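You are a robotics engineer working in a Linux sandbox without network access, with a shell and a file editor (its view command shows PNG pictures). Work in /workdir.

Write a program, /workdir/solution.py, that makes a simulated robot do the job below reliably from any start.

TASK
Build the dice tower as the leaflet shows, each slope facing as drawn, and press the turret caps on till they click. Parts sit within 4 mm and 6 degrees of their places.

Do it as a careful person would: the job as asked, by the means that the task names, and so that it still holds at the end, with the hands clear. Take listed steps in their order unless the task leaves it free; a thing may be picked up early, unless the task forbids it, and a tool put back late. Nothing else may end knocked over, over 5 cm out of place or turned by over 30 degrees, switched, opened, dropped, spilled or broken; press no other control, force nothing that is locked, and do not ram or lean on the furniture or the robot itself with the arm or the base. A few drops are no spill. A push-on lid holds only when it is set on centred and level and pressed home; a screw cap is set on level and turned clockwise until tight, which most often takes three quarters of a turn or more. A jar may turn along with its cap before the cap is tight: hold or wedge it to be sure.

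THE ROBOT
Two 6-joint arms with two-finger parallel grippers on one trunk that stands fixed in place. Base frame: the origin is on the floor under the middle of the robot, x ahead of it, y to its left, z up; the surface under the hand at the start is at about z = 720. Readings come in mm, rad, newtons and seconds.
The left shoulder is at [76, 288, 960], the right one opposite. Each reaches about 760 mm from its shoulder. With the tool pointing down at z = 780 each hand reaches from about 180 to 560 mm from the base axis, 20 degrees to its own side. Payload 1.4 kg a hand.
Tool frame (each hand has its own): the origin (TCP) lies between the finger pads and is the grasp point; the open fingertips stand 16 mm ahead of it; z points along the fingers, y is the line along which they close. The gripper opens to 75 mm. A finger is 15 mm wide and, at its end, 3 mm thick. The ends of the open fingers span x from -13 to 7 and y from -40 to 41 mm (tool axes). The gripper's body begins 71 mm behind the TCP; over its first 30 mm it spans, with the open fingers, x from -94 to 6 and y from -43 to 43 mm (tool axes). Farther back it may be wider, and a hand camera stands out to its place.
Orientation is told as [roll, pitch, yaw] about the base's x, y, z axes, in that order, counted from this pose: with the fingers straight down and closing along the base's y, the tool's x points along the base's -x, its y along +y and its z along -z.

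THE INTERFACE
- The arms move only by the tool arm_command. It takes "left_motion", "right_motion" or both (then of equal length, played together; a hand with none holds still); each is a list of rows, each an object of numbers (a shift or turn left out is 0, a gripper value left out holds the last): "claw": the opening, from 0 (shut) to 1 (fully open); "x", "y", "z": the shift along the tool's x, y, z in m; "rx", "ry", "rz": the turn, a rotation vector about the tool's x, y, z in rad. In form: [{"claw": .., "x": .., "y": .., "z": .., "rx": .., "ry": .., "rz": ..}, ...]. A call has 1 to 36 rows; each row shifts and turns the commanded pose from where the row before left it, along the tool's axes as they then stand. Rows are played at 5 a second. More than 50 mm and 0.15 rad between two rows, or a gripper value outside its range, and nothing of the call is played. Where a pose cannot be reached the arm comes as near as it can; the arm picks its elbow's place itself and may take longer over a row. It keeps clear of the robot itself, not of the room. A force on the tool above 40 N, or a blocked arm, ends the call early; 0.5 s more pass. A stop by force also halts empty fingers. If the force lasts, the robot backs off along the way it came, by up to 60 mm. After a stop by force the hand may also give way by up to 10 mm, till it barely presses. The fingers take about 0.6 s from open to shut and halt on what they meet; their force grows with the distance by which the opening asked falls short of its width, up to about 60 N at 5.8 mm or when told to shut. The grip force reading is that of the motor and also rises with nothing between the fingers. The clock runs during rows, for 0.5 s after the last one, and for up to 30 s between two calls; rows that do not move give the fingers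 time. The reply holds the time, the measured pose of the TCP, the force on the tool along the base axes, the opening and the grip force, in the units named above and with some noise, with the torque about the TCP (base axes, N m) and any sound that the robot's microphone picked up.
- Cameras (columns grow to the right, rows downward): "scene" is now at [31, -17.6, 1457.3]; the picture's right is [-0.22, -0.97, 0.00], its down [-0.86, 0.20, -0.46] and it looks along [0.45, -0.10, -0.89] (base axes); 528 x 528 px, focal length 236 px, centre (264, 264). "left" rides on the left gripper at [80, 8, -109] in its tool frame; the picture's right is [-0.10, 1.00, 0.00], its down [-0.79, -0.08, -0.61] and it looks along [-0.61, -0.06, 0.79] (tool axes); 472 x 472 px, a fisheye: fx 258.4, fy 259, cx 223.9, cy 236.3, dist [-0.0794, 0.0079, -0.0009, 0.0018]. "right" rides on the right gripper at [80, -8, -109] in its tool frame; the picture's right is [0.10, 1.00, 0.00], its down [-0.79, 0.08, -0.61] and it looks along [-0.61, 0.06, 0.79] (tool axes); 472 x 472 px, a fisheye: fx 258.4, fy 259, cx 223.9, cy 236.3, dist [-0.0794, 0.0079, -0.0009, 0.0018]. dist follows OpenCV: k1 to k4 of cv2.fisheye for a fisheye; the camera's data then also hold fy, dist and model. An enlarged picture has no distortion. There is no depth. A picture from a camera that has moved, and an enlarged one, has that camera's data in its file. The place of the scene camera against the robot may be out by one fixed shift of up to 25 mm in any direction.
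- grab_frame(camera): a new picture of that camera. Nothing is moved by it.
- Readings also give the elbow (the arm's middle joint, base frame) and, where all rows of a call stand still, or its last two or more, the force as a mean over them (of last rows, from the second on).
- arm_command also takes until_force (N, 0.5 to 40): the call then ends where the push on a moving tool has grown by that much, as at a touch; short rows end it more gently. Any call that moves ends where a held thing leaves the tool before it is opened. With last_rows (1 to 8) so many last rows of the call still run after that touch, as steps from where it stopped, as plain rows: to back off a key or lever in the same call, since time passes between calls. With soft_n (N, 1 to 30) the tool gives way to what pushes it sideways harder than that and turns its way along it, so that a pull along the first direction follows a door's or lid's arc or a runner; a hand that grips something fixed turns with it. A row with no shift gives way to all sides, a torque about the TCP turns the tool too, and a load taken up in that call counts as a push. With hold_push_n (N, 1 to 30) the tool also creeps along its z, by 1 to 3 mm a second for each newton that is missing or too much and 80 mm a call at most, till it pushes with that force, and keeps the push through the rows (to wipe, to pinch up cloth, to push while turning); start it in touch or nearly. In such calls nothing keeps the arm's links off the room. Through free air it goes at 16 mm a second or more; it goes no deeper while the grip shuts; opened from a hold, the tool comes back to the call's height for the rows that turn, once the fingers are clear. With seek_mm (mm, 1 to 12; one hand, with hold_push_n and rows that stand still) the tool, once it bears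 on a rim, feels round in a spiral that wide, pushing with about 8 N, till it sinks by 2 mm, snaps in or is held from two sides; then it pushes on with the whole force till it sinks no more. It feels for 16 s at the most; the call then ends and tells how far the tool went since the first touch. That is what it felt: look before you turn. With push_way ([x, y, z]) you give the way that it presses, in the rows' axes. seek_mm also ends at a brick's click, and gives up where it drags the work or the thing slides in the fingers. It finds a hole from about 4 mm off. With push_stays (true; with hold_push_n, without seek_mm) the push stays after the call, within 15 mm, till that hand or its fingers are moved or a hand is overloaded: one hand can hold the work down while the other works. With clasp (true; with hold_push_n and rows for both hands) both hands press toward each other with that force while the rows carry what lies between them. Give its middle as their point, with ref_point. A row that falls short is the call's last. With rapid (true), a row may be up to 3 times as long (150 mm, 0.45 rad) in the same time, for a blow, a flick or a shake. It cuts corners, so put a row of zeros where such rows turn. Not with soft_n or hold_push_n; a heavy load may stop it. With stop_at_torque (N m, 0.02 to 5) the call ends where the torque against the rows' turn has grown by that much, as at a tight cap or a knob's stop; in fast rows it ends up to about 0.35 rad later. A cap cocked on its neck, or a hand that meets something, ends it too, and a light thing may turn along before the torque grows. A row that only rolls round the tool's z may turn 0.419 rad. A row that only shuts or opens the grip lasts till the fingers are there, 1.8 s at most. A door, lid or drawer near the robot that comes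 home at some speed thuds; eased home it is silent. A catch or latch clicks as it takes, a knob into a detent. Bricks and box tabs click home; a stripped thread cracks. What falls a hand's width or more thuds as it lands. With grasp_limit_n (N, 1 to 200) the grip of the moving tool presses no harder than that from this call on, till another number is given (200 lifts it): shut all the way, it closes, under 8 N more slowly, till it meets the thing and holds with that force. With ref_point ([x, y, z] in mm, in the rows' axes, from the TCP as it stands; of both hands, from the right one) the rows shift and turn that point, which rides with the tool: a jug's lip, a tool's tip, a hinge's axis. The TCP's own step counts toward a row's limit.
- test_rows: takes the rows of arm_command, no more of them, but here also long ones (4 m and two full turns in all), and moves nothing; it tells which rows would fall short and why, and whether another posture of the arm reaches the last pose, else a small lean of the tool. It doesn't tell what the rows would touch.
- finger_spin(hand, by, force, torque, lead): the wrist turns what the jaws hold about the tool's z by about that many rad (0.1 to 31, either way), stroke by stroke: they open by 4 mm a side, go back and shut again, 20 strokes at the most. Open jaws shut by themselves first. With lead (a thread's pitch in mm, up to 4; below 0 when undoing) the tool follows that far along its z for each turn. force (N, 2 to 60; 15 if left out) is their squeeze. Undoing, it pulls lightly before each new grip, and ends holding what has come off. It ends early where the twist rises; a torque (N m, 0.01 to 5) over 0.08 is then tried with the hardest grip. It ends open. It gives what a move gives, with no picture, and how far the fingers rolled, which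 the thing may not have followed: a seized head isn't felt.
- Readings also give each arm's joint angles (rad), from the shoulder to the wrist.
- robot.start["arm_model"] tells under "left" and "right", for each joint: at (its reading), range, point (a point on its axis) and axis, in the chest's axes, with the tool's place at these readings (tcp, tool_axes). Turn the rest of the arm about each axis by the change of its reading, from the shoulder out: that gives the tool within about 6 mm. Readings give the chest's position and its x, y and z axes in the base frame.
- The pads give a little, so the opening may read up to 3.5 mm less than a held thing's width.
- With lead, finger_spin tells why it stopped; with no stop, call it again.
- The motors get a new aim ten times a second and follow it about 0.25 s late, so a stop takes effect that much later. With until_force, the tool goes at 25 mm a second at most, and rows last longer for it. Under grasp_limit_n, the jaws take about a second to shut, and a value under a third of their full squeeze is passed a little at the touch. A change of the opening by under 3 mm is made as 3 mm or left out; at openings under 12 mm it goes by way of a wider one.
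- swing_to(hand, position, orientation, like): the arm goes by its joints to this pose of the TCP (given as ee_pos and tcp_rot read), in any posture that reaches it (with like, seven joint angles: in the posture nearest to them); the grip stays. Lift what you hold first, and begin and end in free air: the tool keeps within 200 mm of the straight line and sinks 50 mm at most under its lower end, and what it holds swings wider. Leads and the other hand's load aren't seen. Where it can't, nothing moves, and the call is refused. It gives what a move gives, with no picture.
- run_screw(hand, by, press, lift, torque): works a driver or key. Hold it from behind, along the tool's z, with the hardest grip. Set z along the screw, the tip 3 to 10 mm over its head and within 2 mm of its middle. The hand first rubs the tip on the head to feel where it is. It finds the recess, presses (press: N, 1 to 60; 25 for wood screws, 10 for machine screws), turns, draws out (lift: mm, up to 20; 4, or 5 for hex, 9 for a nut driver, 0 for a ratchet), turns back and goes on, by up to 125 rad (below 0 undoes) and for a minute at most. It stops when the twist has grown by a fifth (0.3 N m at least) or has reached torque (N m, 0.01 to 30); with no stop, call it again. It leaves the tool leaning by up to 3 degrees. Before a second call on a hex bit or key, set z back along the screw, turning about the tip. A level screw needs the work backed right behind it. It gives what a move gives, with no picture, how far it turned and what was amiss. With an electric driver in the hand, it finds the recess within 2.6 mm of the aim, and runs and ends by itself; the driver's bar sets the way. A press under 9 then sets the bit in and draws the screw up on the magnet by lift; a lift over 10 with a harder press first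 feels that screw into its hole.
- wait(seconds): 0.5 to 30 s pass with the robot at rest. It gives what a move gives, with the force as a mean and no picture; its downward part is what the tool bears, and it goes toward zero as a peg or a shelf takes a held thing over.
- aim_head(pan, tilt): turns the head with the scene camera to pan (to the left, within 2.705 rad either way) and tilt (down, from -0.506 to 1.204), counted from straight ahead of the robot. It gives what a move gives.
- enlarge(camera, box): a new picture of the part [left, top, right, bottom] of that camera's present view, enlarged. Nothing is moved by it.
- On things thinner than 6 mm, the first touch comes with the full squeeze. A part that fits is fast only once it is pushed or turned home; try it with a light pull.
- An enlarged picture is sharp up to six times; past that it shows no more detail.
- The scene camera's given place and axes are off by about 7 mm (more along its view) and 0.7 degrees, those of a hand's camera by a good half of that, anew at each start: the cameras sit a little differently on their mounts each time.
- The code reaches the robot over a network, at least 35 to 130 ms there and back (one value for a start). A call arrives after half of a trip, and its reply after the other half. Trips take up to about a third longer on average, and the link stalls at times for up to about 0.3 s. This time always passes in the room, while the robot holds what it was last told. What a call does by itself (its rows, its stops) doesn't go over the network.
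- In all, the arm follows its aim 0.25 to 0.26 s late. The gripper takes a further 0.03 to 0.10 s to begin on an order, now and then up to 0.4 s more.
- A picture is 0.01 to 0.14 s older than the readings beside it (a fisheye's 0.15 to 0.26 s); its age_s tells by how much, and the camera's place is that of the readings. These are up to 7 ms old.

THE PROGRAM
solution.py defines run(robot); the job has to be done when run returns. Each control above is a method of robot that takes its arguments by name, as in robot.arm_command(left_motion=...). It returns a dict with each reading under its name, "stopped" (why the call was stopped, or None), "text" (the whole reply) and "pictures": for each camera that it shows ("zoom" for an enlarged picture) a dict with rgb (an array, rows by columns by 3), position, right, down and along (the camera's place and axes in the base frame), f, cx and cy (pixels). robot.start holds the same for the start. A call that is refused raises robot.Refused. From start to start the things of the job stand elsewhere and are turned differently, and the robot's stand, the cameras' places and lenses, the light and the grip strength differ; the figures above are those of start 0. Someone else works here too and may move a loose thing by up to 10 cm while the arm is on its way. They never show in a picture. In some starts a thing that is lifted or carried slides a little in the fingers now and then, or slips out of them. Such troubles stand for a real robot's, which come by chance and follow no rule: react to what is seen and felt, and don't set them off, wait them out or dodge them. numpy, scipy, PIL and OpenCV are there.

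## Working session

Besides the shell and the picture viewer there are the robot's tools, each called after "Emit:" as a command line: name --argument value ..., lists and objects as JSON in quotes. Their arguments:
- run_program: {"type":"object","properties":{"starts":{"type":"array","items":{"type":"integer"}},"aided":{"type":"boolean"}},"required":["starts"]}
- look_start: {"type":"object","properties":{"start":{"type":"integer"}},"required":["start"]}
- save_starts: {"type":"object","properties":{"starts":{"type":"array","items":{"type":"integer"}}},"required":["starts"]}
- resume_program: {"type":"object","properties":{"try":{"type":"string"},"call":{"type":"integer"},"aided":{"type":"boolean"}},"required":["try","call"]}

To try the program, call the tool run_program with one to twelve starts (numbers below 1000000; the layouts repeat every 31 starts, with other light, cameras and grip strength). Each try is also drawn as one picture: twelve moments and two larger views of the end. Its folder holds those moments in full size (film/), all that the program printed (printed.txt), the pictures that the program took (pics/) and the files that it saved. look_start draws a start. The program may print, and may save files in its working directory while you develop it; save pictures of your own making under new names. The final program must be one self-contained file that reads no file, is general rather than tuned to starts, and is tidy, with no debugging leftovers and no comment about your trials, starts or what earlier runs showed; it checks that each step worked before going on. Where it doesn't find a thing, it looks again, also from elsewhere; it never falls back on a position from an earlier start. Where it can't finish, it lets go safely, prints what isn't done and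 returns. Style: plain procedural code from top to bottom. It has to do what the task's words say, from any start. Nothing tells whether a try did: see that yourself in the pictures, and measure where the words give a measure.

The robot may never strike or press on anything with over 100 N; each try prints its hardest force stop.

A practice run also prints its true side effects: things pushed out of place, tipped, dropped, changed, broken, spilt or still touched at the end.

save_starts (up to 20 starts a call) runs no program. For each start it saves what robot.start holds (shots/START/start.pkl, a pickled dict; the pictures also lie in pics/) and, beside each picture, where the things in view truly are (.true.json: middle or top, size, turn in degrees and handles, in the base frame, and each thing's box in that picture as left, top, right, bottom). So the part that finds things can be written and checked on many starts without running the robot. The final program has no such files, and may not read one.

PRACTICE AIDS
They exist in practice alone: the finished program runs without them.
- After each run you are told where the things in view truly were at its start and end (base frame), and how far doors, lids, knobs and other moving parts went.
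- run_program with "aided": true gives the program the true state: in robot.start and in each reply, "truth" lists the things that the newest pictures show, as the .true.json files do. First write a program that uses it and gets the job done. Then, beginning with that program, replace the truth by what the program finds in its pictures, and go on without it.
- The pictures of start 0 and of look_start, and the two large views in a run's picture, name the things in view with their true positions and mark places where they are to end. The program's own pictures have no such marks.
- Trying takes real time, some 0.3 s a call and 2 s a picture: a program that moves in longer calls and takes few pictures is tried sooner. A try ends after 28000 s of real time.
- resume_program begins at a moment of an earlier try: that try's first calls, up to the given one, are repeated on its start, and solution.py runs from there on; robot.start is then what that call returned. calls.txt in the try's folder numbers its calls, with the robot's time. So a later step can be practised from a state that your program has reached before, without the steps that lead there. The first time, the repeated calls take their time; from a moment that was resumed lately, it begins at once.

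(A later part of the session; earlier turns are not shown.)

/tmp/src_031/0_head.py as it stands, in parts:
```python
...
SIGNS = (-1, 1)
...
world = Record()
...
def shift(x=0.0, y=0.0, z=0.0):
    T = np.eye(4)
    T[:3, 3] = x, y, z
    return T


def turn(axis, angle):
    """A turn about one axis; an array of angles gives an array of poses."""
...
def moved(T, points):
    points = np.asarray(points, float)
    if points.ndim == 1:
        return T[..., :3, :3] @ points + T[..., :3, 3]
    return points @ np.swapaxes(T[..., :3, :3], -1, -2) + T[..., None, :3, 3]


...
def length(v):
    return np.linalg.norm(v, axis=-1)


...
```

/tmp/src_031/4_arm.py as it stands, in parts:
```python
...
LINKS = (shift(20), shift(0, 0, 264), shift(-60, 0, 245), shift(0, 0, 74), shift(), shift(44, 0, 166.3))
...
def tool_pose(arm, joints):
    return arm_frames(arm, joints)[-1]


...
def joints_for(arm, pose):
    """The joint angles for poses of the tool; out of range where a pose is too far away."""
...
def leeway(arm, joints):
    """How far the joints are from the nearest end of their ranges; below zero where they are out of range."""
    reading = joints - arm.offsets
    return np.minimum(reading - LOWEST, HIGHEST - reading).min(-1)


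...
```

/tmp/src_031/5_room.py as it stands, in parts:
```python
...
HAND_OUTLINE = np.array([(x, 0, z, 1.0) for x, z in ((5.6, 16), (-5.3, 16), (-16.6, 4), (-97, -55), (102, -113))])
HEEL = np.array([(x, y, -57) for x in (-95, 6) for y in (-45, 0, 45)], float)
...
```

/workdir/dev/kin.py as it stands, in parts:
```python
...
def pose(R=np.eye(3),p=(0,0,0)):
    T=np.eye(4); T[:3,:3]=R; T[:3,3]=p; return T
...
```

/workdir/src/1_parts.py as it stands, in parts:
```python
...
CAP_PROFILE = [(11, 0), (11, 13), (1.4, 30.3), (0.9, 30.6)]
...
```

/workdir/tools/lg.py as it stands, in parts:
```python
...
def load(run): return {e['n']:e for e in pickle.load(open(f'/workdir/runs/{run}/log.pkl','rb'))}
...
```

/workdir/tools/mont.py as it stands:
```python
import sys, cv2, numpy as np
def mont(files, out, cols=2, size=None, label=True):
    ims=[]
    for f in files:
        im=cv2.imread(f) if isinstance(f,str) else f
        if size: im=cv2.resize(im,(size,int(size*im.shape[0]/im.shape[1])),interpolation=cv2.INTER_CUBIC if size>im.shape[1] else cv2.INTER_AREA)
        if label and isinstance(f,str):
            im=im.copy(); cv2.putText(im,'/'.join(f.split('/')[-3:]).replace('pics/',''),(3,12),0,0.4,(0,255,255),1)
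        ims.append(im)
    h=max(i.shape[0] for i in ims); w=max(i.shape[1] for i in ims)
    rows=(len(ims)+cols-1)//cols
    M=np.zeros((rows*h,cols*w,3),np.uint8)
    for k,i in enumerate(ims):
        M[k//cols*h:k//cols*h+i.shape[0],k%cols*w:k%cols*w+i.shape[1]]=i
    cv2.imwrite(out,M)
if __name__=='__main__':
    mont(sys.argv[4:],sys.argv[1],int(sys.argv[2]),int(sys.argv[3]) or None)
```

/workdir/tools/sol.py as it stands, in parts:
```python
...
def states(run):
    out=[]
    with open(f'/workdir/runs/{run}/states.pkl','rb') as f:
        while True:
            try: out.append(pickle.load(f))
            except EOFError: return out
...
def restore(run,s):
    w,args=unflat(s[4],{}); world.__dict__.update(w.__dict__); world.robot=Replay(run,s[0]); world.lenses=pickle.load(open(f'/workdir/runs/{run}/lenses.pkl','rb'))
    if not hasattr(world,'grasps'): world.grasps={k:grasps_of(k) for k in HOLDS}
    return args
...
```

```bash
cd /workdir; cat src/9a_take.py
```

```text
# ---------------------------------------------------------------- taking and setting down

def even_weights(upright=1.0, span=25.0):
    """How much an error counts along and about the room's axes."""
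    return np.diag([1, 1, upright, 25, 25, span])


def grip_doubts(part, mm, degrees, lengthwise=1.0):
    """The doubts of a part's pose along and about its axes. Held by its faces, a plate or post lies flat between the pads."""
    if part.kind not in (*PLATES, "post") or not holder_of(part):
        return mm, degrees
    across = np.abs(holder_of(part).grip[1, :3]) > 0.7
    return np.where(across, 0.5, (mm, mm, mm * lengthwise)), np.where(across, degrees, 0.5)


def squared(kind, grip):
    """A grip on a plate or post, with its faces turned flat to the pads and midway between them."""
    if kind not in (*PLATES, "post"):
        return grip
    across, pad = np.abs(grip[1, :3]).argmax(), shift(0, 0, PAD)
    axis = np.cross(grip[:3, across], (0, np.sign(grip[1, across]), 0))
    grip = pad @ from_step(np.r_[0, 0, 0, unit(axis) * np.arcsin(length(axis))]) @ inverse(pad) @ grip
    return shift(0, -moved(grip, KINDS[kind].model.middle)[1]) @ grip


def allow_for_sliding(views, part):
    """Most edges of an upright part fit at any height, so this tries whether its ends fit better higher up or lower down."""
    fits = [refine(views, part.kind, lifted(part.pose, height), (0.4, 0.4, 2 if height else 0.3), 0.3, screens_besides(part))
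            for height in (0, 3.5, -3, -8, -13)]
    set_pose(part, max(fits, key=lambda item: item[1] + 0.02 * (item is fits[0]))[0])


def find_in_fingers(arm):
    """Sees how the held part lies, which may have slid or swung between the pads; tells whether it shows."""
    part, pad, fits = arm.held, shift(0, 0, PAD), []
    corners, screens = KINDS[part.kind].model.corners, screens_besides(part)
    for swings, doubts in (((0, 0, -0.2, 0.2, -0.4, 0.4), (2, 6, 4, 4, 4, 4)), (np.arange(-1.6, 1.7, 0.2), [5] * 17)):
        poses = hand_pose(arm) @ pad @ turn(Y, np.array(swings)) @ inverse(pad) @ squared(part.kind, arm.grip)
        view = hand_view(arm, moved(poses if fits else poses[:1], corners).reshape(-1, 3), 20)
        for pose, doubt in zip(poses, doubts):
            pose, edges, colours = refine([view], part.kind, pose, *grip_doubts(part, doubt, 1.25 * doubt), screens, pose)
            fits.append((pose, edges * (0.75 + 0.25 * colours)))
            if fits[-1][1] > 0.7 and len(fits) <= 6:
                break
        pose, quality = max(fits, key=lambda item: item[1] + 0.05 * (item is fits[0]))
        if quality > 0.55:
            break
    if quality > 0.45:
        set_pose(part, pose)
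        arm.grip = inverse(hand_pose(arm)) @ pose
    return quality > 0.45


def check_grip(arm):
    part, before = arm.held, arm.grip
    if not find_in_fingers(arm):
        raise Trouble(f"the {part.kind} does not show in the fingers")
    if not near(part.kind, before, arm.grip, 7, 7):
        raise Replan


def sight_for_taking(arm, part, planned, doubts, needed=True):
    if not look_at_part(arm, part, *doubts) and needed:
        raise Trouble(f"the {part.kind} is not where it was")
    if not near(part.kind, planned, part.pose, 16, 16):
        raise Replan


def seize(arm, part, held_at, width):
    """Shuts the fingers on a part and lifts it free."""
    set_fingers(arm, 0)
    if not (EMPTY if part.kind in PLATES else width - 4) < arm.gap < width + 3:
        raise Trouble(f"the fingers have missed the {part.kind}")
    arm.held, arm.grip, part.home = part, squared(part.kind, inverse(held_at)), part.pose
    rise, part.rise, part.racked = part.rise, KINDS[part.kind].rise, False
    glide(arm, lifted(hand_pose(arm), rise), 10, free=False)
    check_grip(arm)


def take(arm, part, width, tool):
    """Takes a part with the tool at the given pose. The hand pauses where the room gets narrow."""
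    planned, held_at = part.pose, inverse(part.pose) @ tool
    narrow, wide = openings(width)
    others = [thing for thing in obstacles(arm) if thing is not part]
    room = [room_at(arm, part.kind, held_at, tool, part.rise, gap, others) for gap in (narrow, wide)]
    set_fingers(arm, wide if room[1] > min(4, room[0] - 0.5) else narrow)
    travel_to(arm, drawn(tool, part.rise))
    aim_afresh(arm)
    sight_for_taking(arm, part, planned, ((4, 4, 3), 1 if part.racked else 3, 0.035))
    line_up(arm, drawn(part.pose @ held_at, part.rise), (0, 0, PAD), even_weights(0.3 + abs(tool[2, 1])), 2.5)
    heights = np.arange(0, part.rise, 3)
    joints = joints_for(arm, np.array([drawn(part.pose @ held_at, height) for height in heights]))
    tight = heights[clearance(arm, joints, arm.gap, obstacles(arm), floor=False) < 6.5]
    for height, pace in [(tight.max() + 3, 14), (0, 6)] if len(tight) else [(0, 10)]:
        glide(arm, drawn(part.pose @ held_at, height or 1.5), pace, free=height > 0)
        sight_for_taking(arm, part, planned, (1.5, 0.7 if part.racked else 1.5), height > 0)
        weights = even_weights(max(0.4 if height else 0.8, abs(tool[2, 1])))
        if line_up(arm, drawn(part.pose @ held_at, height), (0, 0, PAD), weights, 1.1) > 5:
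            raise Trouble(f"something keeps the hand from the {part.kind}")
    seize(arm, part, held_at, width)


def let_go(arm, rise):
    """Takes all strain off the arm, opens the fingers and draws them up."""
    arm.held = None
    follow(arm, [joints_now(arm)], free=False)
    set_fingers(arm, openings(arm.gap + 1.5)[0])
    glide(arm, lifted(hand_pose(arm), rise), free=False)


def same_turn(kind, pose, like):
    """The pose of a part, turned in the way that looks the same and comes nearest to another pose."""
    turned = pose @ spins(KINDS[kind].folds)
    return untwisted(kind, turned[np.einsum("nij,ij->n", turned[:, :3, :3], like[:3, :3]).argmax()], like)


def lower_onto(arm, pose, rise):
    """Sets the held part down at a pose from right above it, and lets go."""
    goal = same_turn(arm.held.kind, pose, arm.held.pose) @ inverse(arm.grip)
    glide(arm, lifted(goal, 9))
    line_up(arm, lifted(goal, 7), arm.grip[:3, 3], np.diag([0.4, 0.4, 0.4, 70, 70, 30]), 1.1)
    glide(arm, lifted(goal, -5), 4, free=False)
    let_go(arm, rise)


def set_down(arm, place, tools):
    """Sets the held part down. One that could topple stays between the fingers, which slide along it to the next grasp."""
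    part = arm.held
    travel_to(arm, lifted(tools[0], place.rise))
    check_grip(arm)
    lower_onto(arm, place.pose, 0 if place.keeper else place.rise)
    if place.keeper:
        glide(arm, tools[1], 8, free=False)
        seize(arm, part, inverse(part.pose) @ hand_pose(arm), 4)
    elif not look_at_part(arm, part, (3, 3, 2), 3):
        raise Trouble(f"the {part.kind} does not stand as it was set down")
    part.sure = True


def put_back(arm):
    """Sets the held part down where it was taken from or, failing that, on free ground as low as the arm can."""
    part, shape, dice, poses = arm.held, KINDS[arm.held.kind].model, world.dice, []
    for place in free_places(part, 200):
        tool = turn(Z, dice.uniform(-np.pi, np.pi)) @ turn(Y, dice.uniform(-0.8, 0.8)) @ DOWN
        pose, spot = tool @ arm.grip, moved(place.pose, shape.middle)
        lowest = min(moved(pose, shape.corners)[:, 2].min(), (HAND_OUTLINE @ tool[2]).min() - 5)
        poses.append(shift(*(spot - moved(pose, shape.middle))[:2], ground(spot) - lowest) @ pose)
    for pose in [part.home, *sorted(poses, key=lambda pose: moved(pose, shape.balance)[2])]:
        joints = joints_for(arm, np.array([lifted(pose, height) for height in (5, 30, part.rise)]) @ inverse(arm.grip))
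        if leeway(arm, joints).min() > 0 and clearance(arm, joints, arm.gap, obstacles(arm), part, False).min() > -3:
            travel(arm, joints[-1])
            lower_onto(arm, pose, part.rise)
            part.sure = part.kind == "base"
            return
    raise Trouble(f"no place to set the {part.kind} down")
```

Emit:
save_starts --starts '[28,59,90]'

```text
shots/28: start.pkl, pics/000_scene.true.json, pics/000_right.true.json, pics/000_left.true.json
shots/59: start.pkl, pics/000_scene.true.json, pics/000_right.true.json, pics/000_left.true.json
shots/90: start.pkl, pics/000_scene.true.json, pics/000_right.true.json, pics/000_left.true.json
```

```bash
cd /workdir; for s in 28 59 90; do python3 -c "
import json
d=json.load(open('shots/$s/pics/000_scene.true.json'))
d=d if isinstance(d,list) else d.get('things',d)
print($s,[(t['name'],t.get('centre')) for t in d if 'cap' in t['name']])"; done; python3 tools/mont.py v/a.png 3 528 shots/{28,59,90}/pics/000_scene.png
```

```text
28 [('turret cap', [295.0, 212.0, 731.0]), ('turret cap', [463.0, 347.0, 739.0])]
59 [('turret cap', [295.0, 212.0, 731.0]), ('turret cap', [463.0, 347.0, 739.0])]
90 [('turret cap', [295.0, 212.0, 731.0]), ('turret cap', [463.0, 347.0, 739.0])]
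```

View /workdir/v/a.png

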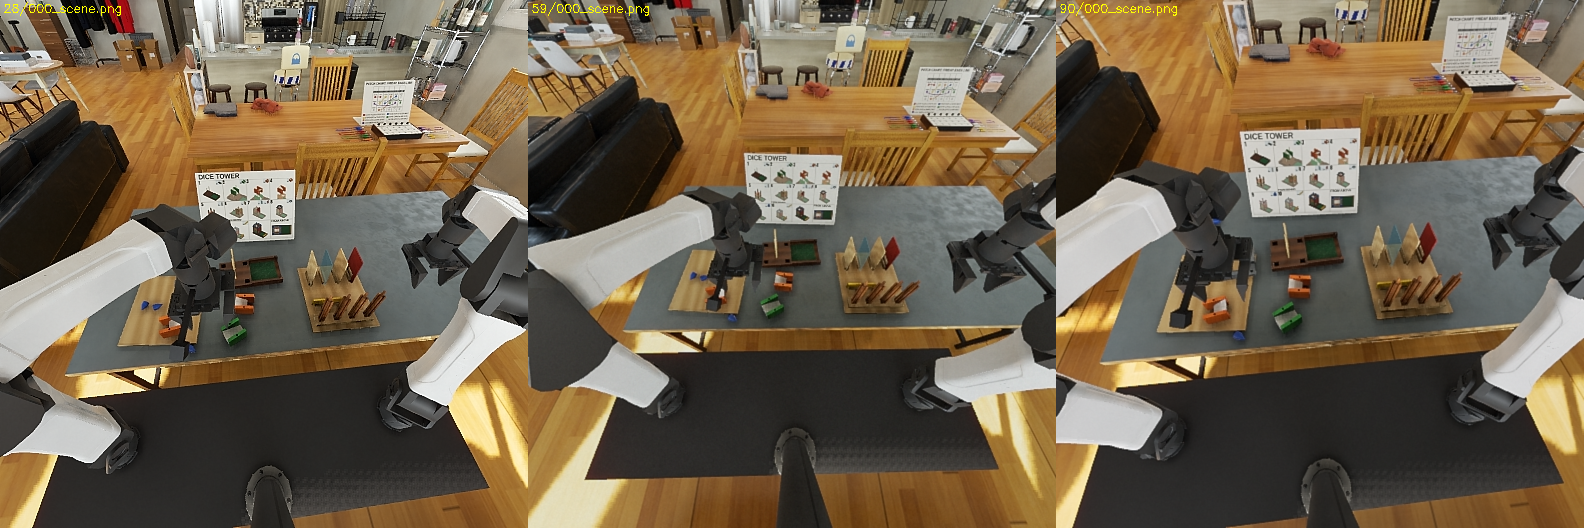

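```bash
cd /workdir/tools; cat > far.py <<'E'
from sol import *
run='031_start28'
S=[s for s in states(run) if s[2]=='plan_hop']
s=S[-1]; print(s[:4]); args=restore(run,s)
part=args[0]
arm=world.arms[0]
rng=np.random.default_rng(0)
profile = np.array([(0, s * radius, z) for s in SIGNS for radius, z in CAP_PROFILE])
for askew in (0,0.25,0.49,0.7,0.9,1.05,1.2,1.35,1.57):
    along = profile @ turn(X, askew)[:3, 1]; pt=profile[[along.argmin(), along.argmax()]].mean(0); w=np.ptp(along)
    if askew==0: pt=np.array([0,0,8.5])
    if askew>1.5: pt=np.array([0,0,15.2])
    n=200000
    T=part.pose@turn(Z,rng.uniform(0,6.283,n))@shift(*pt)@turn(X,askew)@turn(Y,rng.uniform(0,6.283,n))@turn(Z,rng.integers(2,size=n)*np.pi)@shift(0,0,-10.5)
    lean=np.arccos(-T[:,2,2]); ask=np.abs(T[:,2,1])
    low=(T[:,2,:]@HAND_OUTLINE.T).min(-1)-ask*(w/2+7)
    heel=moved(T,HEEL)[...,2].min(1)
    ok=(low>720)&(heel>720)
    T,lean,ask=T[ok],lean[ok],ask[ok]
    wrist=moved(T,-LINKS[5][:3,3])-arm.root[:3,3]
    J=joints_for(arm,T); L=leeway(arm,J); short=length(tool_pose(arm,J)[:,:3,3]-T[:,:3,3])
    for i in np.argsort(-L+short)[:2]: print(askew,'lean %.2f ask %.2f w %.1f lee %.3f short %.1f'%(lean[i],ask[i],w,L[i],short[i]),J[i], T[i,:3,3], (L>0.03).sum())
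E
python3 far.py; python3 caps.py 03
```

```text
(961, 1627.4, 'plan_hop', 15)
0 lean 0.32 ask 0.32 w 22.0 lee -0.180 short 102.9 [ 0.11  1.56  0.24  1.02  0.02 -1.54] [774.84 329.6  740.96] 0
0 lean 0.32 ask 0.32 w 22.0 lee -0.180 short 103.3 [ 0.11  1.56  0.24  1.02  0.02 -1.54] [774.84 329.69 740.96] 0
0.25 lean 0.29 ask 0.29 w 24.5 lee -0.180 short 99.6 [ 0.1   1.56  0.24  1.05 -0.03 -1.8 ] [775.05 331.2  741.05] 0
0.25 lean 0.29 ask 0.29 w 24.5 lee -0.180 short 100.4 [ 0.09  1.55  0.24  1.06 -0.05 -1.81] [775.11 331.01 741.06] 0
0.49 lean 0.91 ask 0.16 w 25.5 lee -0.180 short 71.6 [0.17 1.61 0.24 0.71 0.75 1.02] [772.66 338.08 737.46] 0
0.49 lean 0.92 ask 0.16 w 25.5 lee -0.180 short 72.0 [0.18 1.61 0.24 0.71 0.76 1.02] [772.67 338.17 737.39] 0
0.7 lean 0.94 ask 0.22 w 29.0 lee -0.180 short 37.0 [0.13 1.64 0.24 0.47 0.58 0.77] [776.3  328.37 738.54] 0
0.7 lean 0.93 ask 0.21 w 29.0 lee -0.180 short 38.9 [0.13 1.63 0.24 0.48 0.57 0.77] [776.37 328.33 738.61] 0
0.9 lean 0.67 ask 0.24 w 31.4 lee -0.483 short 16.1 [ 0.12  1.67  0.24  0.59  0.22 -2.46] [776.74 325.03 741.08] 0
0.9 lean 0.64 ask 0.24 w 31.4 lee -0.482 short 19.5 [ 0.12  1.66  0.24  0.62  0.2  -2.46] [776.96 324.88 741.24] 0
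1.05 lean 0.68 ask 0.27 w 32.5 lee -0.651 short 3.1 [ 0.07  1.68  0.24  0.54  0.05 -2.63] [776.29 323.38 741.95] 0
1.05 lean 0.67 ask 0.29 w 32.5 lee -0.654 short 3.5 [ 0.07  1.68  0.24  0.55  0.03 -2.63] [776.27 323.17 742.12] 0
1.2 lean 0.68 ask 0.21 w 32.8 lee -0.814 short 0.0 [ 0.05  1.67  0.26  0.53  0.01 -2.79] [776.17 323.03 742.13] 0
1.2 lean 0.68 ask 0.24 w 32.8 lee -0.822 short 0.0 [ 0.05  1.63  0.33  0.49 -0.03 -2.8 ] [775.93 322.67 742.45] 0
1.35 lean 0.64 ask 0.07 w 32.5 lee -0.790 short 0.0 [-0.02  1.65  0.29  0.56 -0.12  2.86] [767.77 321.46 737.75] 0
1.35 lean 0.64 ask 0.07 w 32.5 lee -0.790 short 0.0 [-0.02  1.63  0.35  0.53 -0.12  2.86] [767.75 321.46 737.71] 0
1.57 lean 0.65 ask 0.00 w 30.6 lee -1.030 short 0.0 [ 0.02  1.65  0.3   0.55 -0.03  3.1 ] [772.38 322.62 739.38] 0
1.57 lean 0.65 ask 0.00 w 30.6 lee -1.030 short 0.0 [ 0.02  1.65  0.3   0.55 -0.03  3.1 ] [772.38 322.61 739.38] 0Traceback (most recent call last):
  File "/workdir/tools/caps.py", line 9, in <module>
    m=re.search(r'cap@\[(.*?)\] grasp\[(.*?)\] T\[(.*?)\]',l); c=m[1].split()
                                                                 ~^^^
TypeError: 'NoneType' object is not subscriptable
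```

```bash
cd /workdir; cat src/8_track.py; sed -n 1,122p src/6_look.py
```

```text
# ---------------------------------------------------------------- keeping track of the parts

def the_base():
    return all_of("base")[0]


def built_in():
    return [thing for thing in world.things if thing.step]


def open_steps():
    return [step for step in STEPS if all(part.step is not step for part in built_in())]


def loose_parts():
    return [thing for thing in world.things
            if thing.kind in HOLDS and thing.kind != "base" and not thing.step and not holder_of(thing)]


def set_pose(part, pose):
    part.pose = pose
    if part.kind == "base":
        for thing in built_in():
            thing.pose = pose @ thing.seat


def middle_of(part):
    return moved(part.pose, KINDS[part.kind].model.middle)


def marks_on(part):
    edges = KINDS[part.kind].model.edges
    return moved(part.pose, edges[::len(edges) // 40 + 1])


def things_besides(*parts):
    things = world.things + [thing for arm in world.arms for thing in arm_things(arm)]
    return [thing for thing in things if thing not in parts]


def screens_besides(*parts):
    return as_screens(things_besides(*parts))


def find_again(view, part, mm, degrees, good=0.55, trust=0.035):
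    """Looks for a part near where it was, also as lying level, then a little farther off; tells whether it is there."""
    screens, level = screens_besides(part), None if part.racked else levelled(part.kind, part.pose)
    for scale in (1, 3):
        starts = [(part.pose, scale * degrees, 0)] + [(level, (0.6, 0.6, scale * degrees), 0.06)] * (level is not None)
        fits = [(*identify([view], part.kind, pose, np.multiply(scale, mm), doubt, screens, 0.25, 1 if part.racked else trust),
                 bonus) for pose, doubt, bonus in starts]
        pose, quality, _ = max(fits, key=lambda item: item[1] + item[2])
        if quality > good:
            set_pose(part, pose)
            return True
    return False


def find_anew(view, part, rests):
    """Looks all over a picture for a loose part that rests in one of these ways; tells whether it is there."""
    if part.racked or part.kind == "base":
        return False
    found = find_parts(view, part.kind, 1, rests, things_besides(part), 0.62)
    part.pose = found[0].pose if found else part.pose
    return bool(found)


def look_at_part(arm, part, mm, degrees, trust=1.0):
    view = hand_view(arm, moved(part.pose, KINDS[part.kind].model.corners), 6 + 3 * np.max(mm))
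    return (find_again(view, part, mm, degrees, 0.62, trust) or find_anew(view, part, KINDS[part.kind].rests)
            or find_again(view, part, mm, degrees, 0.55, trust))


def watch(arm, part, marks, first_eye, postures=()):
    """Brings a hand to where its camera sees the marks on a part best, and from another side than a first eye does.

    postures: those that the other arm will take, of which the first is in the picture. Tells if there is such a place.
    """
    point, working, found = marks.mean(0), [arm_things(other(arm), joints) for joints in postures], []
    screens = [thing for thing in sum(working[:1], world.things) if thing is not part and thing.kind not in UNSEEN]
    for farthest, room in ((380, 50), (420, 42), (520, 32)):
        options, eyes = viewpoints(arm, point, 190, farthest, sum(working, obstacles(arm)), room, 2.1)
        shares = share_in_sight(eyes, marks, screens)
        worth = (shares + 0.5 * length(np.cross(unit(eyes - point), unit(first_eye - point)))
                 - length(eyes - point) / 900 - span(options, joints_now(arm)) / 6000 + room / 200)
        found += zip(worth, options)
        if len(options) and shares[worth.argmax()] > 0.6:
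            break
    if found:
        travel(arm, max(found, key=lambda item: item[0])[1])
    return bool(found)


def look_closely(part):
    """Checks with a hand's camera a part whose pose is in doubt: it may lie nearer to the head or farther from it."""
    point, eye = middle_of(part), world.head[:3, 3]
    for arm in sorted(world.arms, key=lambda arm: length(point - arm.root[:3, 3])):
        park(other(arm))
        if watch(arm, part, marks_on(part), eye):
            view, screens = hand_view(arm, point, KINDS[part.kind].model.radius + 45), screens_besides(part)
            poses = [shift(*unit(eye - point) * nearer) @ part.pose for nearer in (0, 14, -14, 28, -28)]
            fits = [identify([view], part.kind, pose, 4, 5, screens, 0.3, 0.035) for pose in poses]
            for rests, enough in ((KINDS[part.kind].rests, 0.9), (any_rests(part.kind), 0.72)):
                if max(quality for _, quality in fits) < enough and find_anew(view, part, rests):
                    fits.append(identify([view], part.kind, part.pose, 2, 2, screens, 0.3, 0.035))
            fits = [(pose, quality * possible(part.kind, pose, things_besides(part))) for pose, quality in fits]
            pose, quality = max(fits, key=lambda item: item[1] + 0.06 * (levelled(part.kind, item[0]) is not None))
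            if quality > 0.55:
                part.pose, part.sure = pose, True
                return
    world.things.remove(part)
    world.mirages.append(part)
    raise Trouble(f"the {part.kind} is not where it seemed to be")


def search_for(view, kind, rests, good):
    """Looks for the parts of a kind that are not accounted for, resting in one of the given ways."""
    missing = sum(step.kind == kind for step in STEPS) - len(all_of(kind))
    for part in find_parts(view, kind, missing, rests, world.things, good) if missing > 0 else []:
        part.pose, part.sure = settled(kind, part.pose), False
        world.things.append(part)
        find_again(view, part, (3, 3, 0.5), 2)


def search_table(view, good):
    """Looks for all parts that are not accounted for: first as resting level, then as lying anyhow."""
    kinds = ("crown", "chute", "ramp", "cap", "post")
    for kind in kinds:
        upright, *others = KINDS[kind].rests
        for rests in ([upright, *others],) if kind == "cap" else ([upright], others):
            search_for(view, kind, rests, good)
    for kind in (*kinds, "fence", "gate", "wall", "window"):
        search_for(view, kind, any_rests(kind), 0.68)


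def hunt(kind):
    """Looks for a lost part that may lean or lie on something: with the head, then with the hands' cameras."""
    rests, known = any_rests(kind), len(all_of(kind))
    for arm in world.arms:
        park(arm)
    search_for(overview(), kind, rests, 0.5)
    for (x, y), arm in product(((480, 80), (330, 330), (560, 330), (260, 30)), world.arms):
        if len(all_of(kind)) > known:
            return
        park(other(arm))
        point = np.array([x, y * arm.side, TABLE])
        postures, eyes = viewpoints(arm, point, 300, 420, obstacles(arm), 50)
        if len(postures):
            travel(arm, postures[(unit(eyes - point)[:, 2] + world.dice.uniform(0, 0.3, len(eyes))).argmax()])
            search_for(hand_view(arm, point, 230), kind, rests, 0.5)
    if len(all_of(kind)) == known:
        world.mirages = []
        raise Trouble(f"a {kind} is missing")


def find_tower(view):
    """Looks over the whole table for the base with all that has been built on it."""
    base, parts = the_base(), built_in()
    pieces = [solid(moved(part.seat, piece.points), piece.paint) for part in parts for piece in KINDS[part.kind].model.solids]
    KINDS["tower"] = kind_of(model(base_pieces() + pieces, 4.0), "brown")
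    found = find_parts(view, "tower", 1, [UPRIGHT], all_of("rack") + all_of("leaflet"), unsure=4)
    if not found:
        raise Trouble("the base is not to be seen")
    set_pose(base, found[0].pose)


def survey():
    """With the arms out of the way, checks where everything is and looks for what has gone astray."""
    for arm in world.arms:
        park(arm)
    view = overview()
    if not holder_of(the_base()) and not find_again(view, the_base(), (3, 3, 1), 1):
        find_tower(view)
    for part in loose_parts():
        before, screens = part.pose, [thing for thing in world.things if thing is not part and thing.kind not in UNSEEN]
        if find_again(view, part, (3, 3, 1.5), 2.5, 0.5):
            if near(part.kind, before, part.pose, 7, 6):
                part.pose = before
            else:
                part.sure = part.racked = False
        elif (part.failures or not part.racked) and share_in_sight(world.head[None, :3, 3], marks_on(part), screens)[0] > 0.6:
            world.things.remove(part)
    search_table(view, 0.72)


def first_survey(tilt):
    """Finds the base and the rack, calibrates the arms and the cameras on them, and finds the loose parts."""
    for arm in world.arms:
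        park(arm)
    world.things = all_of("mast") + all_of("trunk")
    world.robot.aim_head(pan=0.0, tilt=tilt)
    note(world.robot.wait(seconds=0.5))
    world.head = camera_pose(world.robot.grab_frame(camera="scene")["pictures"]["scene"])
    view = overview()
    map_table(view)
    found = [part for kind in ("base", "full_rack") for part in find_parts(view, kind, 1, [UPRIGHT], world.things, unsure=12)]
    if len(found) < 2:
        raise Trouble("the base and the rack are not to be seen")
    base, rack = found
    base_as_seen, clutter = base.pose, new_thing("clutter", shift(0, 0, TABLE))
    world.things += [base, rack, clutter]
    calibrate_arms(base)
    view = overview()
    calibrate_head(view, base, rack, base_as_seen)
    world.things.remove(clutter)
    rack.kind = "rack"
    map_table(view)
    take_stock(view, rack)
    search_table(view, 0.55)
    for part in loose_parts():
        part.sure = levelled(part.kind, part.pose) is not None


def get_bearings():
    for tilt in (1.0, 0.92, 1.08, 1.0):
        try:
            return first_survey(tilt)
        except (Trouble, ValueError) as trouble:
            print(f"Trying again: {trouble}.")
    raise Trouble("the parts are not to be seen")


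# ---------------------------------------------------------------- taking pictures

def enlarged(camera, pose, points, radius):
    """An enlarged picture of what lies within a radius of some points, from a camera at this pose."""
    lens, local = world.lenses[camera], moved(inverse(pose), np.atleast_2d(points))
    angles = np.arctan2(length(local[:, :2]), local[:, 2])
    spread = angles * np.polyval([*lens["dist"][::-1], 1], angles ** 2) if "dist" in lens else np.tan(angles)
    places = (lens["cx"], lens["cy"]) + lens["f"] * spread[:, None] * unit(local[:, :2])
    margins, size = lens["f"] * radius / length(local)[:, None], len(lens["rgb"])
    low, high = (places - margins).min(0), (places + margins).max(0)
    half = int(np.clip((high - low).max() / 2, size / 12, size / 3))
    left, top = np.clip((low + high) / 2, half, size - half).astype(int) - half
    box = [int(left), int(top), int(left) + 2 * half, int(top) + 2 * half]
    return world.robot.enlarge(camera=camera, box=box)["pictures"]["zoom"]


def hand_view(arm, points, radius, mm=0.0, degrees=0.0):
    pose = hand_pose(arm) @ arm.mount
    return as_view(enlarged(arm.name, pose, points, radius), hinge(pose, np.atleast_2d(points).mean(0), mm, degrees))


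def head_view(point, radius, mm=0.0, degrees=0.0):
    return as_view(enlarged("scene", world.head, point, radius), hinge(world.head, point, mm, degrees))


def overview():
    """The whole table in one picture, put together from six enlarged ones."""
    places = [np.array([x, y, TABLE + 20]) for x in (330, 640) for y in (400, 0, -400)]
    tiles = [enlarged("scene", world.head, place, 0.31 * length(place - world.head[:3, 3])) for place in places]
    corners = np.array([(-tile["cx"], -tile["cy"]) for tile in tiles])
    first = corners.min(0)
    width, height = (corners.max(0) - first + len(tiles[0]["rgb"])).astype(int)
    rgb = np.zeros((height, width, 3), np.uint8)
    for tile, corner in zip(tiles, corners):
        scale = tiles[0]["f"] / tile["f"]
        place = np.c_[np.eye(2) * scale, (corner + 0.5) * scale - 0.5 - first]
        cv2.warpAffine(tile["rgb"], place, (int(width), int(height)), rgb, cv2.INTER_CUBIC, cv2.BORDER_TRANSPARENT)
    return as_view(dict(rgb=rgb, f=tiles[0]["f"], cx=-first[0], cy=-first[1]), [link(world.head)])


# ---------------------------------------------------------------- calibration

def find_mount(arm):
    """Finds where the camera sits on the hand, from its picture of the open fingers."""
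    pose = hand_pose(arm)
    picture = enlarged(arm.name, pose @ arm.mount, moved(pose, (0, 0, -15)), 75)
    view = as_view(picture, [link(arm.mount, (3, 3, 7), 0.3)])
    fingers = as_screens(finger_things(np.eye(4), arm.gap))
    search([view], fingers, view.chain[0], count=6000)
    fit([view], fingers, reaches=(3, 3, 2, 2))
    arm.mount = chained(view.chain)


def sight_base(arm, base, doubt):
    """The joint readings and the base's pose before the hand's camera, or None if it doesn't show well."""
    middle = moved(base.pose, (50, 0, 30))
    view = hand_view(arm, middle, 170)
    screens = as_screens([thing for thing in world.things if thing is not base] + finger_things(hand_pose(arm), arm.gap))
    part = body(KINDS["base"].model, hinge(base.pose, middle, 5 * doubt, doubt))
    search([view], [part], part.chain[0], screens, 9000)
    fit([view], [part], screens, (5, 4, 3, 3, 2, 2))
    return (arm, arm.reading, inverse(chained(view.chain)) @ chained(part.chain)) if part.agree > 0.55 else None


def calibrate(sightings, base, mounts):
    """Finds the joint offsets, camera mounts and place of the base that explain the sightings best."""
    first, about = base.pose, shift(50, 0, 30)
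    doubts = np.r_[np.tile([*[0.025] * 6, 0.7, 0.7, 1.2, 0.007, 0.007, 0.007], 2), 25, 25, 0.03]

    def misfit(scaled):
        values = scaled * doubts
        for arm, mount, own in zip(world.arms, mounts, values[:24].reshape(2, 12)):
            arm.offsets, arm.mount = own[:6], mount @ from_step(own[6:])
        base.pose = shift(*first[:2, 3] + values[24:26], TABLE) @ turn(Z, heading(first) + values[26])
        errors = [to_step(inverse(base.pose @ about) @ tool_pose(arm, reading + arm.offsets) @ arm.mount @ seen @ about)
                  for arm, reading, seen in sightings]
        return np.r_[(np.array(errors) / (0.7, 0.7, 0.7, 0.003, 0.003, 0.003)).ravel(), scaled]

    if np.abs(misfit(least_squares(misfit, np.zeros(len(doubts)), loss="soft_l1", f_scale=2.0).x)).max() > 18:
        raise Trouble("the sightings of the base do not agree")


def calibrate_arms(base):
    """Looks at the base from several postures of each arm, and learns from that where the hands truly are."""
    for arm in world.arms:
        find_mount(arm)
    mounts, sightings = [arm.mount for arm in world.arms], []
    for arm in world.arms:
        postures, _ = viewpoints(arm, moved(base.pose, (50, 0, 30)), 280, 420, obstacles(arm), 45)
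        apart, seen = span(postures, joints_now(arm)).max() - span(postures, joints_now(arm)), 0
        for _ in range(10):
            posture = postures[apart.argmax()]
            apart = span(postures, posture) if not seen else np.minimum(apart, span(postures, posture))
            travel(arm, posture)
            sighting = sight_base(arm, base, 3 if not seen else 1.5)
            if sighting:
                sightings.append(sighting)
                calibrate(sightings, base, mounts)
                seen += 1
            if seen == 6:
                break
        park(arm)
        if seen < 3:
            raise Trouble(f"the {arm.name} hand's camera does not find the base")


def calibrate_head(view, base, rack, base_as_seen):
    """Shifts the head's camera so that it sees the base where the hands have found it."""
    correction = shift(*base.pose[:2, 3], 0) @ turn(Z, heading(base.pose) - heading(base_as_seen)) @ shift(
        *-base_as_seen[:2, 3], TABLE - base_as_seen[2, 3])
    view.chain, rough = hinge(correction @ world.head, base.pose[:3, 3], 5, 0.8), correction @ rack.pose
    bodies = [body(KINDS["base"].model, [link(base.pose)]),
              body(KINDS["full_rack"].model, [link(shift(*rough[:2, 3], TABLE) @ turn(Z, heading(rough)), (8, 8, 0), (0, 0, 1.5))])]
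    search([view], bodies[:1], view.chain[0])
    search([view], bodies[1:], bodies[1].chain[0])
    fit([view], bodies)
    if min(item.agree for item in bodies) < 0.45:
        raise Trouble("the head does not see the base and the rack where they were")
    world.head, rack.pose = chained(view.chain), chained(bodies[1].chain)
    view.chain = [link(world.head)]
```

```bash
cd /workdir; cat tools/flat.py tools/trial.py tools/drop4.py; sed -n 130,226p src/1_parts.py
```

```text
def lay_down(kind):
    part = all_of(kind)[0]; arm = world.arms[1]; world.site = the_base().pose
    mid = np.array([360, -80, 722.0])
    stand = shift(mid[0], mid[1] - 60, mid[2] - 1)
    a, grasp, start, _, end = plan_hop(part, [place_at(stand, 55)], [], world.grasps[kind])
    take(a, part, grasp, start)
    travel_to(a, lifted(end, 55)); lower_onto(a, stand @ turn(X, -0.25), 80)
    part.pose = shift(mid[0], mid[1] - 60, mid[2]) @ turn(X, -np.pi / 2)
    world.robot.wait(seconds=1)
    look_closely(part)
    return part
def _run(robot):
    set_up(robot); get_bearings()
    if 'resume' not in OPT:
        lay_down('wall'); snap('do_step', []); print('resume at', D.n)
    part = [p for p in all_of('wall') if not p.racked][0]
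    exec(open('/workdir/tools/trial.py').read(), globals(), dict(part=part))
def prepare(part, stop):
    world.site = the_base().pose
    chute = min(all_of('chute'), key=lambda c: c.pose[1, 3])
    hop([chute], [p for p in free_places(chute, 300) if p.pose[1, 3] > 400])
    arm = world.arms[0]
    part.pose = settled(part.kind, part.pose, 5)
    a = upper_face(part)
    foot, size = foot_of(part, stop)
    way = (stop @ shift(0) - foot)[:3, 3]
    J = joints_for(arm, between(a, shift(*way) @ a, 8)[:, None] @ PRESSES)
    worth = leeway(arm, J).min(0).clip(-1, 0.4) - PRESSES[:, 2, 2] - 0.3 * np.abs(J[0, :, 5])
    drag(arm, part, PRESSES[worth.argmax()], way)
    p0 = part.pose
    look_at_part(arm, part, 4, 4)
    print('dragged', fmt(way), change(p0, part.pose), vs_truth(part))
    part.pose = settled(part.kind, part.pose, 5)
    snap('do_step', []); print('resume at', D.n)
def attempt(part, stop, gap, force, rel, stages, most=6, pace=3):
    arm = world.arms[0]
    nail = np.array([0, -gap / 2, 16.0])
    def tipping(foot, size, angle=0.0):
        return foot @ shift(3 + (size - 3) * np.cos(angle), 0, size * np.sin(angle)) @ turn(Y, 0.17 + (rel - 0.17) * angle / 1.6 - angle) @ turn(Z, np.pi / 2) @ DOWN @ shift(*-nail)
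    foot, size = foot_of(part, stop)
    set_fingers(arm, gap)
    travel_to(arm, lifted(tipping(foot, size + 6), 50))
    aim_afresh(arm)
    look_at_part(arm, part, 4, 4); part.pose = settled(part.kind, part.pose, 5)
    foot, size = foot_of(part, stop)
    start = tipping(foot, size + 5)
    def show(tag):
        say(tag, fmt(moved(inverse(stop) @ hand_pose(arm), nail)), fmt(to_step(inverse(start) @ hand_pose(arm))[3:] * 57), fmt(D.last['left_contact_force']))
    say('foot', fmt(to_step(inverse(stop) @ foot) * (1, 1, 1, 57, 57, 57)))
    glide(arm, lifted(start, 7))
    line_up(arm, lifted(start, 6), nail, np.diag([1, 1, 1, 60, 60, 40]), 2)
    glide(arm, lifted(start, -3), 4, free=False); show('down')
    stop = stop @ shift(0, (inverse(stop) @ foot)[1, 3])
    feet = np.r_[between(foot, stop, 8), [stop @ shift(0, y) for y in (4, 4, -4, -4, 3, 3, -2, -2, 0)]]
    path = joints_for(arm, lifted(tipping(feet, size), moved(hand_pose(arm), nail)[2] - TABLE))
    forces = -force * np.minimum(np.arange(len(feet)) / 4, 1)[:, None] * feet[:, :3, 0] - 0.5 * UP
    follow(arm, path, strain(arm, path, forces[:, None], nail)[:, 0], free=False); show('pushed')
    x, y, z = moved(inverse(stop) @ hand_pose(arm), nail)
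    here = stop @ shift(x - size, y, z)
    out = []
    for a, b in zip(stages, stages[1:]):
        angles = np.radians(a + (b - a) * eased(int((b - a) / pace) + 1))
        path = joints_for(arm, np.array([tipping(here, size, angle) for angle in angles]))
        forces = -np.interp(angles, (0, 0.7), (force, most))[:, None] * (np.outer(np.cos(angles), stop[:3, 0]) + np.outer(np.sin(angles), UP))
        follow(arm, path, strain(arm, path, forces[:, None], nail)[:, 0], free=False); show('arc')
        if a == b: note(world.robot.wait(seconds=12))
        tip = moved(inverse(here @ shift(3)) @ hand_pose(arm), nail)
        hand_view(arm, moved(hand_pose(arm), nail), 15)
        h = -float(vs_truth(part).split()[-1][:-1]) if vs_truth(part) else 0
        out.append(fmt((np.degrees(np.arctan2(tip[2], tip[0])), np.hypot(tip[0], tip[2]), h)))
        if h < 1: break
    print(force, rel, *out)
    follow(arm, [joints_now(arm)], free=False)
    glide(arm, lifted(hand_pose(arm), 55), 7, free=False)
    hand_view(arm, moved(hand_pose(arm), nail), 70)
    print('  released', vs_truth(part))
    if h > 1:
        top = tipping(here, size, 1.57)
        glide(arm, lifted(top, 20)); glide(arm, shift(*stop[:3, 0] * 35) @ lifted(top, 20)); glide(arm, lifted(hand_pose(arm), 25))
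stop = shift(400, 164, TABLE) @ turn(Z, -np.pi / 2)
if D.n < 90: prepare(part, stop)
attempt(part, stop, 40, 2.2, 0.3, (0, 20, 20, 20, 50, 75, 92), 2.2, 1.5)
attempt(part, stop, 40, 2.2, 0.4, (0, 50, 75, 92), 7)
attempt(part, stop, 40, 2.2, 1.0, (0, 50, 75, 92), 7)
import sys; sys.argv=['','wall']+sys.argv[1:]
from drop3 import *
import sol
from top import plan_view
G=sol.__dict__; LOG=[]
G['park']=lambda arm:None
def _drag(part,arm,start,end):
    part.pose=settled(part.kind,levelled(part.kind,end@inverse(start)@part.pose,0.7),18); LOG.append('%s drag %s'%(arm.name,(end-start)[:3,3].round())); EX.append((new_thing(part.kind,part.pose),(0,160,0)))
def _tip(part,st): LOG.append('%s TIP %d at %s'%(st.arm.name,foot_of(part,st.stop)[1],st.stop[:2,3].round()))
G['drag']=_drag; G['tip_up']=_tip; EX=[]
def go(j):
    part,seat,cat,tilt=setup(j); t=time.time(); LOG.clear(); EX.clear(); EX.append((new_thing(part.kind,part.pose),(0,0,255)))
    if cat not in ('table','board','top<742') and j not in (154,160,64,122,56,58): return
    n=len(list(stations_for(part)))
    for _ in range(5):
        if not stand_up(part) or 'TIP' in LOG[-1]: break
    ok=bool(LOG) and 'TIP' in LOG[-1]
    return ok,'%d %s %s stations %d %s cpu %.0f'%(j,cat,middle_of(EX[0][0]).round(),n,LOG,time.time()-t),cv2.putText(plan_view(EX,0.33),str(j),(5,15),0,.5,(0,0,0))
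R=[r for r in Pool(2).map(go,range(0,len(D),int(sys.argv[2])),1) if r]
for r in R:
    if not r[0] or len(sys.argv)>3: print(r[1])
print(sum(r[0] for r in R),len(R)); mont([r[2] for r in R if not r[0]][:15],'/workdir/v/a.png',3)


CAP_PROFILE = [(11, 0), (11, 13), (1.4, 30.3), (0.9, 30.6)]


def cap_model():
    return model([rod(0, 0, CAP_PROFILE, "blue"), circle(0, 0, 0, 4.1, -1)], 1.5)


def rack_model(stock):
    pieces = [block((-40, 240), (-120, 120), (0, BOARD), "board"), block((-20, 20), (-102.5, 102.5), (BOARD, 22), "board")]
    for s in SIGNS:
        pieces += [block((150, 210), (y + s * 2.7, y + s * 8.7), (BOARD, 20), "board") for y in SLOTS]
        pieces += [block((65 + s * 3.7, 65 + s * 9.7), (5, 80), (BOARD, 17), "board")]
    return model(pieces + [solid(moved(pose, piece.points), piece.paint)
                           for kind, pose in stock for piece in KINDS[kind].model.solids], 5.0)


def finger_model(side):
    """In the tool's frame, with the fingers shut. Only the edges of its tapered end are looked for."""
    sections = [(16, -5.3, 0, 2.8), (4, -16.6, 0, 5), (-8, -27.4, 0.7, 7), (-22, -39.8, 1.5, 12.1),
                (-38, -55.3, 2.7, 19.4), (-52, -72, 3.5, 26), (-71, -94, 3.5, 24)]
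    rings = [[(x, side * y, z) for x in (back, 5.6) for y in (inner, outer)] for z, back, inner, outer in sections]
    pieces = [solid(a + b) for a, b in zip(rings, rings[1:])]
    for piece in pieces[4:]:
        piece.lines = []
    return model(pieces)


def hand_model():
    return model([block((-94, 6), (-45, 45), (-101, -71)), block((-78, -10), (-34, 34), (-200, -101)),
                  block((-10, 82), (-16, 16), (-150, -125)), block((82, 108), (-24, 24), (-142, -111))], 50)


def kind_of(shape, paint=None, folds=1, rests=(), lookalikes=(), rise=55, berth=0):
    """folds: how many turns about its z look the same; rests: how it may lie other than upright; lookalikes: turns
    about its middle that leave its outline much the same; rise: how far the hand has to go up to be clear of it;
    berth: the further room that an arm has to leave around it."""
    about = shift(*shape.middle)
    return Record(model=shape, paint=paint, folds=folds, rests=[np.eye(4), *rests], rise=rise, berth=berth,
                  lookalikes=[about @ flip @ inverse(about) for flip in lookalikes])


UPRIGHT, OVER, BACKWARD, FLAT, PRONE = np.eye(4), turn(X, np.pi), turn(Z, np.pi), turn(X, np.pi / 2), turn(Y, np.pi / 2)
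SIDEWAYS = [FLAT, inverse(FLAT), PRONE, inverse(PRONE)]
TUMBLED, FLIPS = [OVER, *SIDEWAYS], [BACKWARD, OVER, BACKWARD @ OVER]
KINDS = dict(
    base=kind_of(model(base_pieces(), 3.0), "brown"),
    ramp=kind_of(slope_model("green", [(-33, 0), (-33, 36), (33, 1), (33, 0)]), "green", 1, TUMBLED, FLIPS),
    chute=kind_of(slope_model("orange", [(-33, 43.5), (8, 20), (5.5, 15.7), (-33, 37.8)]), "orange", 1, TUMBLED, FLIPS),
    post=kind_of(post_model(), "wood", 4, [PRONE], [OVER], 85),
    wall=kind_of(plate_model("brick", 40, 4, 133, printed=(6, 17)), "brick", 2, [FLAT]),
    window=kind_of(plate_model("glass", 40, 4, 133), "glass", 2, [FLAT]),
    gate=kind_of(plate_model("red", 40, 4, 133, notch=(23, 40)), "red", 2, [FLAT], [OVER]),
    crown=kind_of(crown_model(), "grey", 4, [OVER]),
    cap=kind_of(cap_model(), "blue", 12, [PRONE, turn(Y, 2.08)]),
    fence=kind_of(plate_model("yellow", 56.5, 6, 34, (2.5, 3)), "yellow", 2, [FLAT]))

PANELS = ("wall", "window", "gate")
PLATES = (*PANELS, "fence")
SLOTS = (82.5, 27.5, -27.5, -82.5)
STOCK = ([("post", shift(0, y, BOARD)) for y in SLOTS] + [("wall", shift(180, y, BOARD)) for y in SLOTS]
         + [("fence", shift(65, 42.5, BOARD) @ turn(Z, np.pi / 2))])
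KINDS.update(rack=kind_of(rack_model([]), "board"), full_rack=kind_of(rack_model(STOCK), "board"),
             leaflet=kind_of(model([block((19 * k, 170), (-215, 215), (33 * k, 33 * k + 33)) for k in range(8)], 50)),
             mast=kind_of(model([block((-60, 70), (-50, 50), (0, 800))], 50), berth=25),
             trunk=kind_of(model([block((-100, 165), (-520, 520), (65, 160))], 100), berth=10),
             clutter=kind_of(model([block((180, 900), (-700, 700), (0, 160))], 200)),
             hand=kind_of(hand_model(), berth=25),
             finger_a=kind_of(finger_model(-1), berth=25), finger_b=kind_of(finger_model(1), berth=25),
             wrist=kind_of(model([block((-126, 11), (-44, 44), (-86, 44))], 50), berth=20),
             limb=kind_of(model([block((-45, 45), (-45, 45), (-30, 280))], 50), berth=25))


def step_of(kind, seat, entries, span, within, guides=(), aside=(0, 0), lean=1.0, weights=(1, 1, 0.25, 25, 25), tip=0.0):
    """seat: the part's pose on the base; entries: the heights over it at which it meets what guides it; span: half
    the width of that fit; within: how exactly it has to meet; guides: the corners whose posts it fits on or between;
    weights: how much an error counts along the part's axes and about its level ones; tip: the slant at which it
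    enters, one end first."""
    return Record(kind=kind, seat=seat, entries=entries, within=within, guides=guides, aside=aside, lean=lean, tip=tip,
                  weights=np.array([*weights, max(span, 4)]))


# The leaflet's steps. The base's x runs from the tower to the tray, and an unturned slope falls along it.
CORNERS = ((45, 45), (-45, 45), (45, -45), (-45, -45))
CROSSWISE = turn(Z, np.pi / 2)
STEPS = [step_of("ramp", shift(0, 0, 23), [122], 24, 0.7),
         step_of("chute", shift(0, 0, 67) @ BACKWARD, [78], 24, 0.7),
         step_of("chute", shift(0, 0, 111), [34], 24, 0.7),
         *[step_of("post", shift(x, y, 8), [15], 12, 0.35, aside=(x / 2, y / 2)) for x, y in CORNERS],
         step_of("wall", shift(0, 45, 23), [156, 135], 40, 0.6, CORNERS[:2]),
         step_of("wall", shift(-45, 0, 23) @ CROSSWISE, [156, 135], 40, 0.6, CORNERS[1::2]),
         step_of("window", shift(0, -45, 23), [156, 135], 40, 0.6, CORNERS[2:]),
         step_of("gate", shift(45, 0, 23) @ CROSSWISE, [156, 135], 40, 0.6, CORNERS[::2]),
         step_of("crown", shift(0, 0, 158), [21], 55, 0.75, CORNERS),
         *[step_of("cap", shift(x, y, 168), [11], 0, 0.55, [(x, y)], lean=0.42) for x, y in CORNERS],
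         step_of("fence", shift(174, 0, 8) @ CROSSWISE, [22], 55, 0.5, weights=(0.3, 1, 0.2, 10, 12), tip=0.025)]
```

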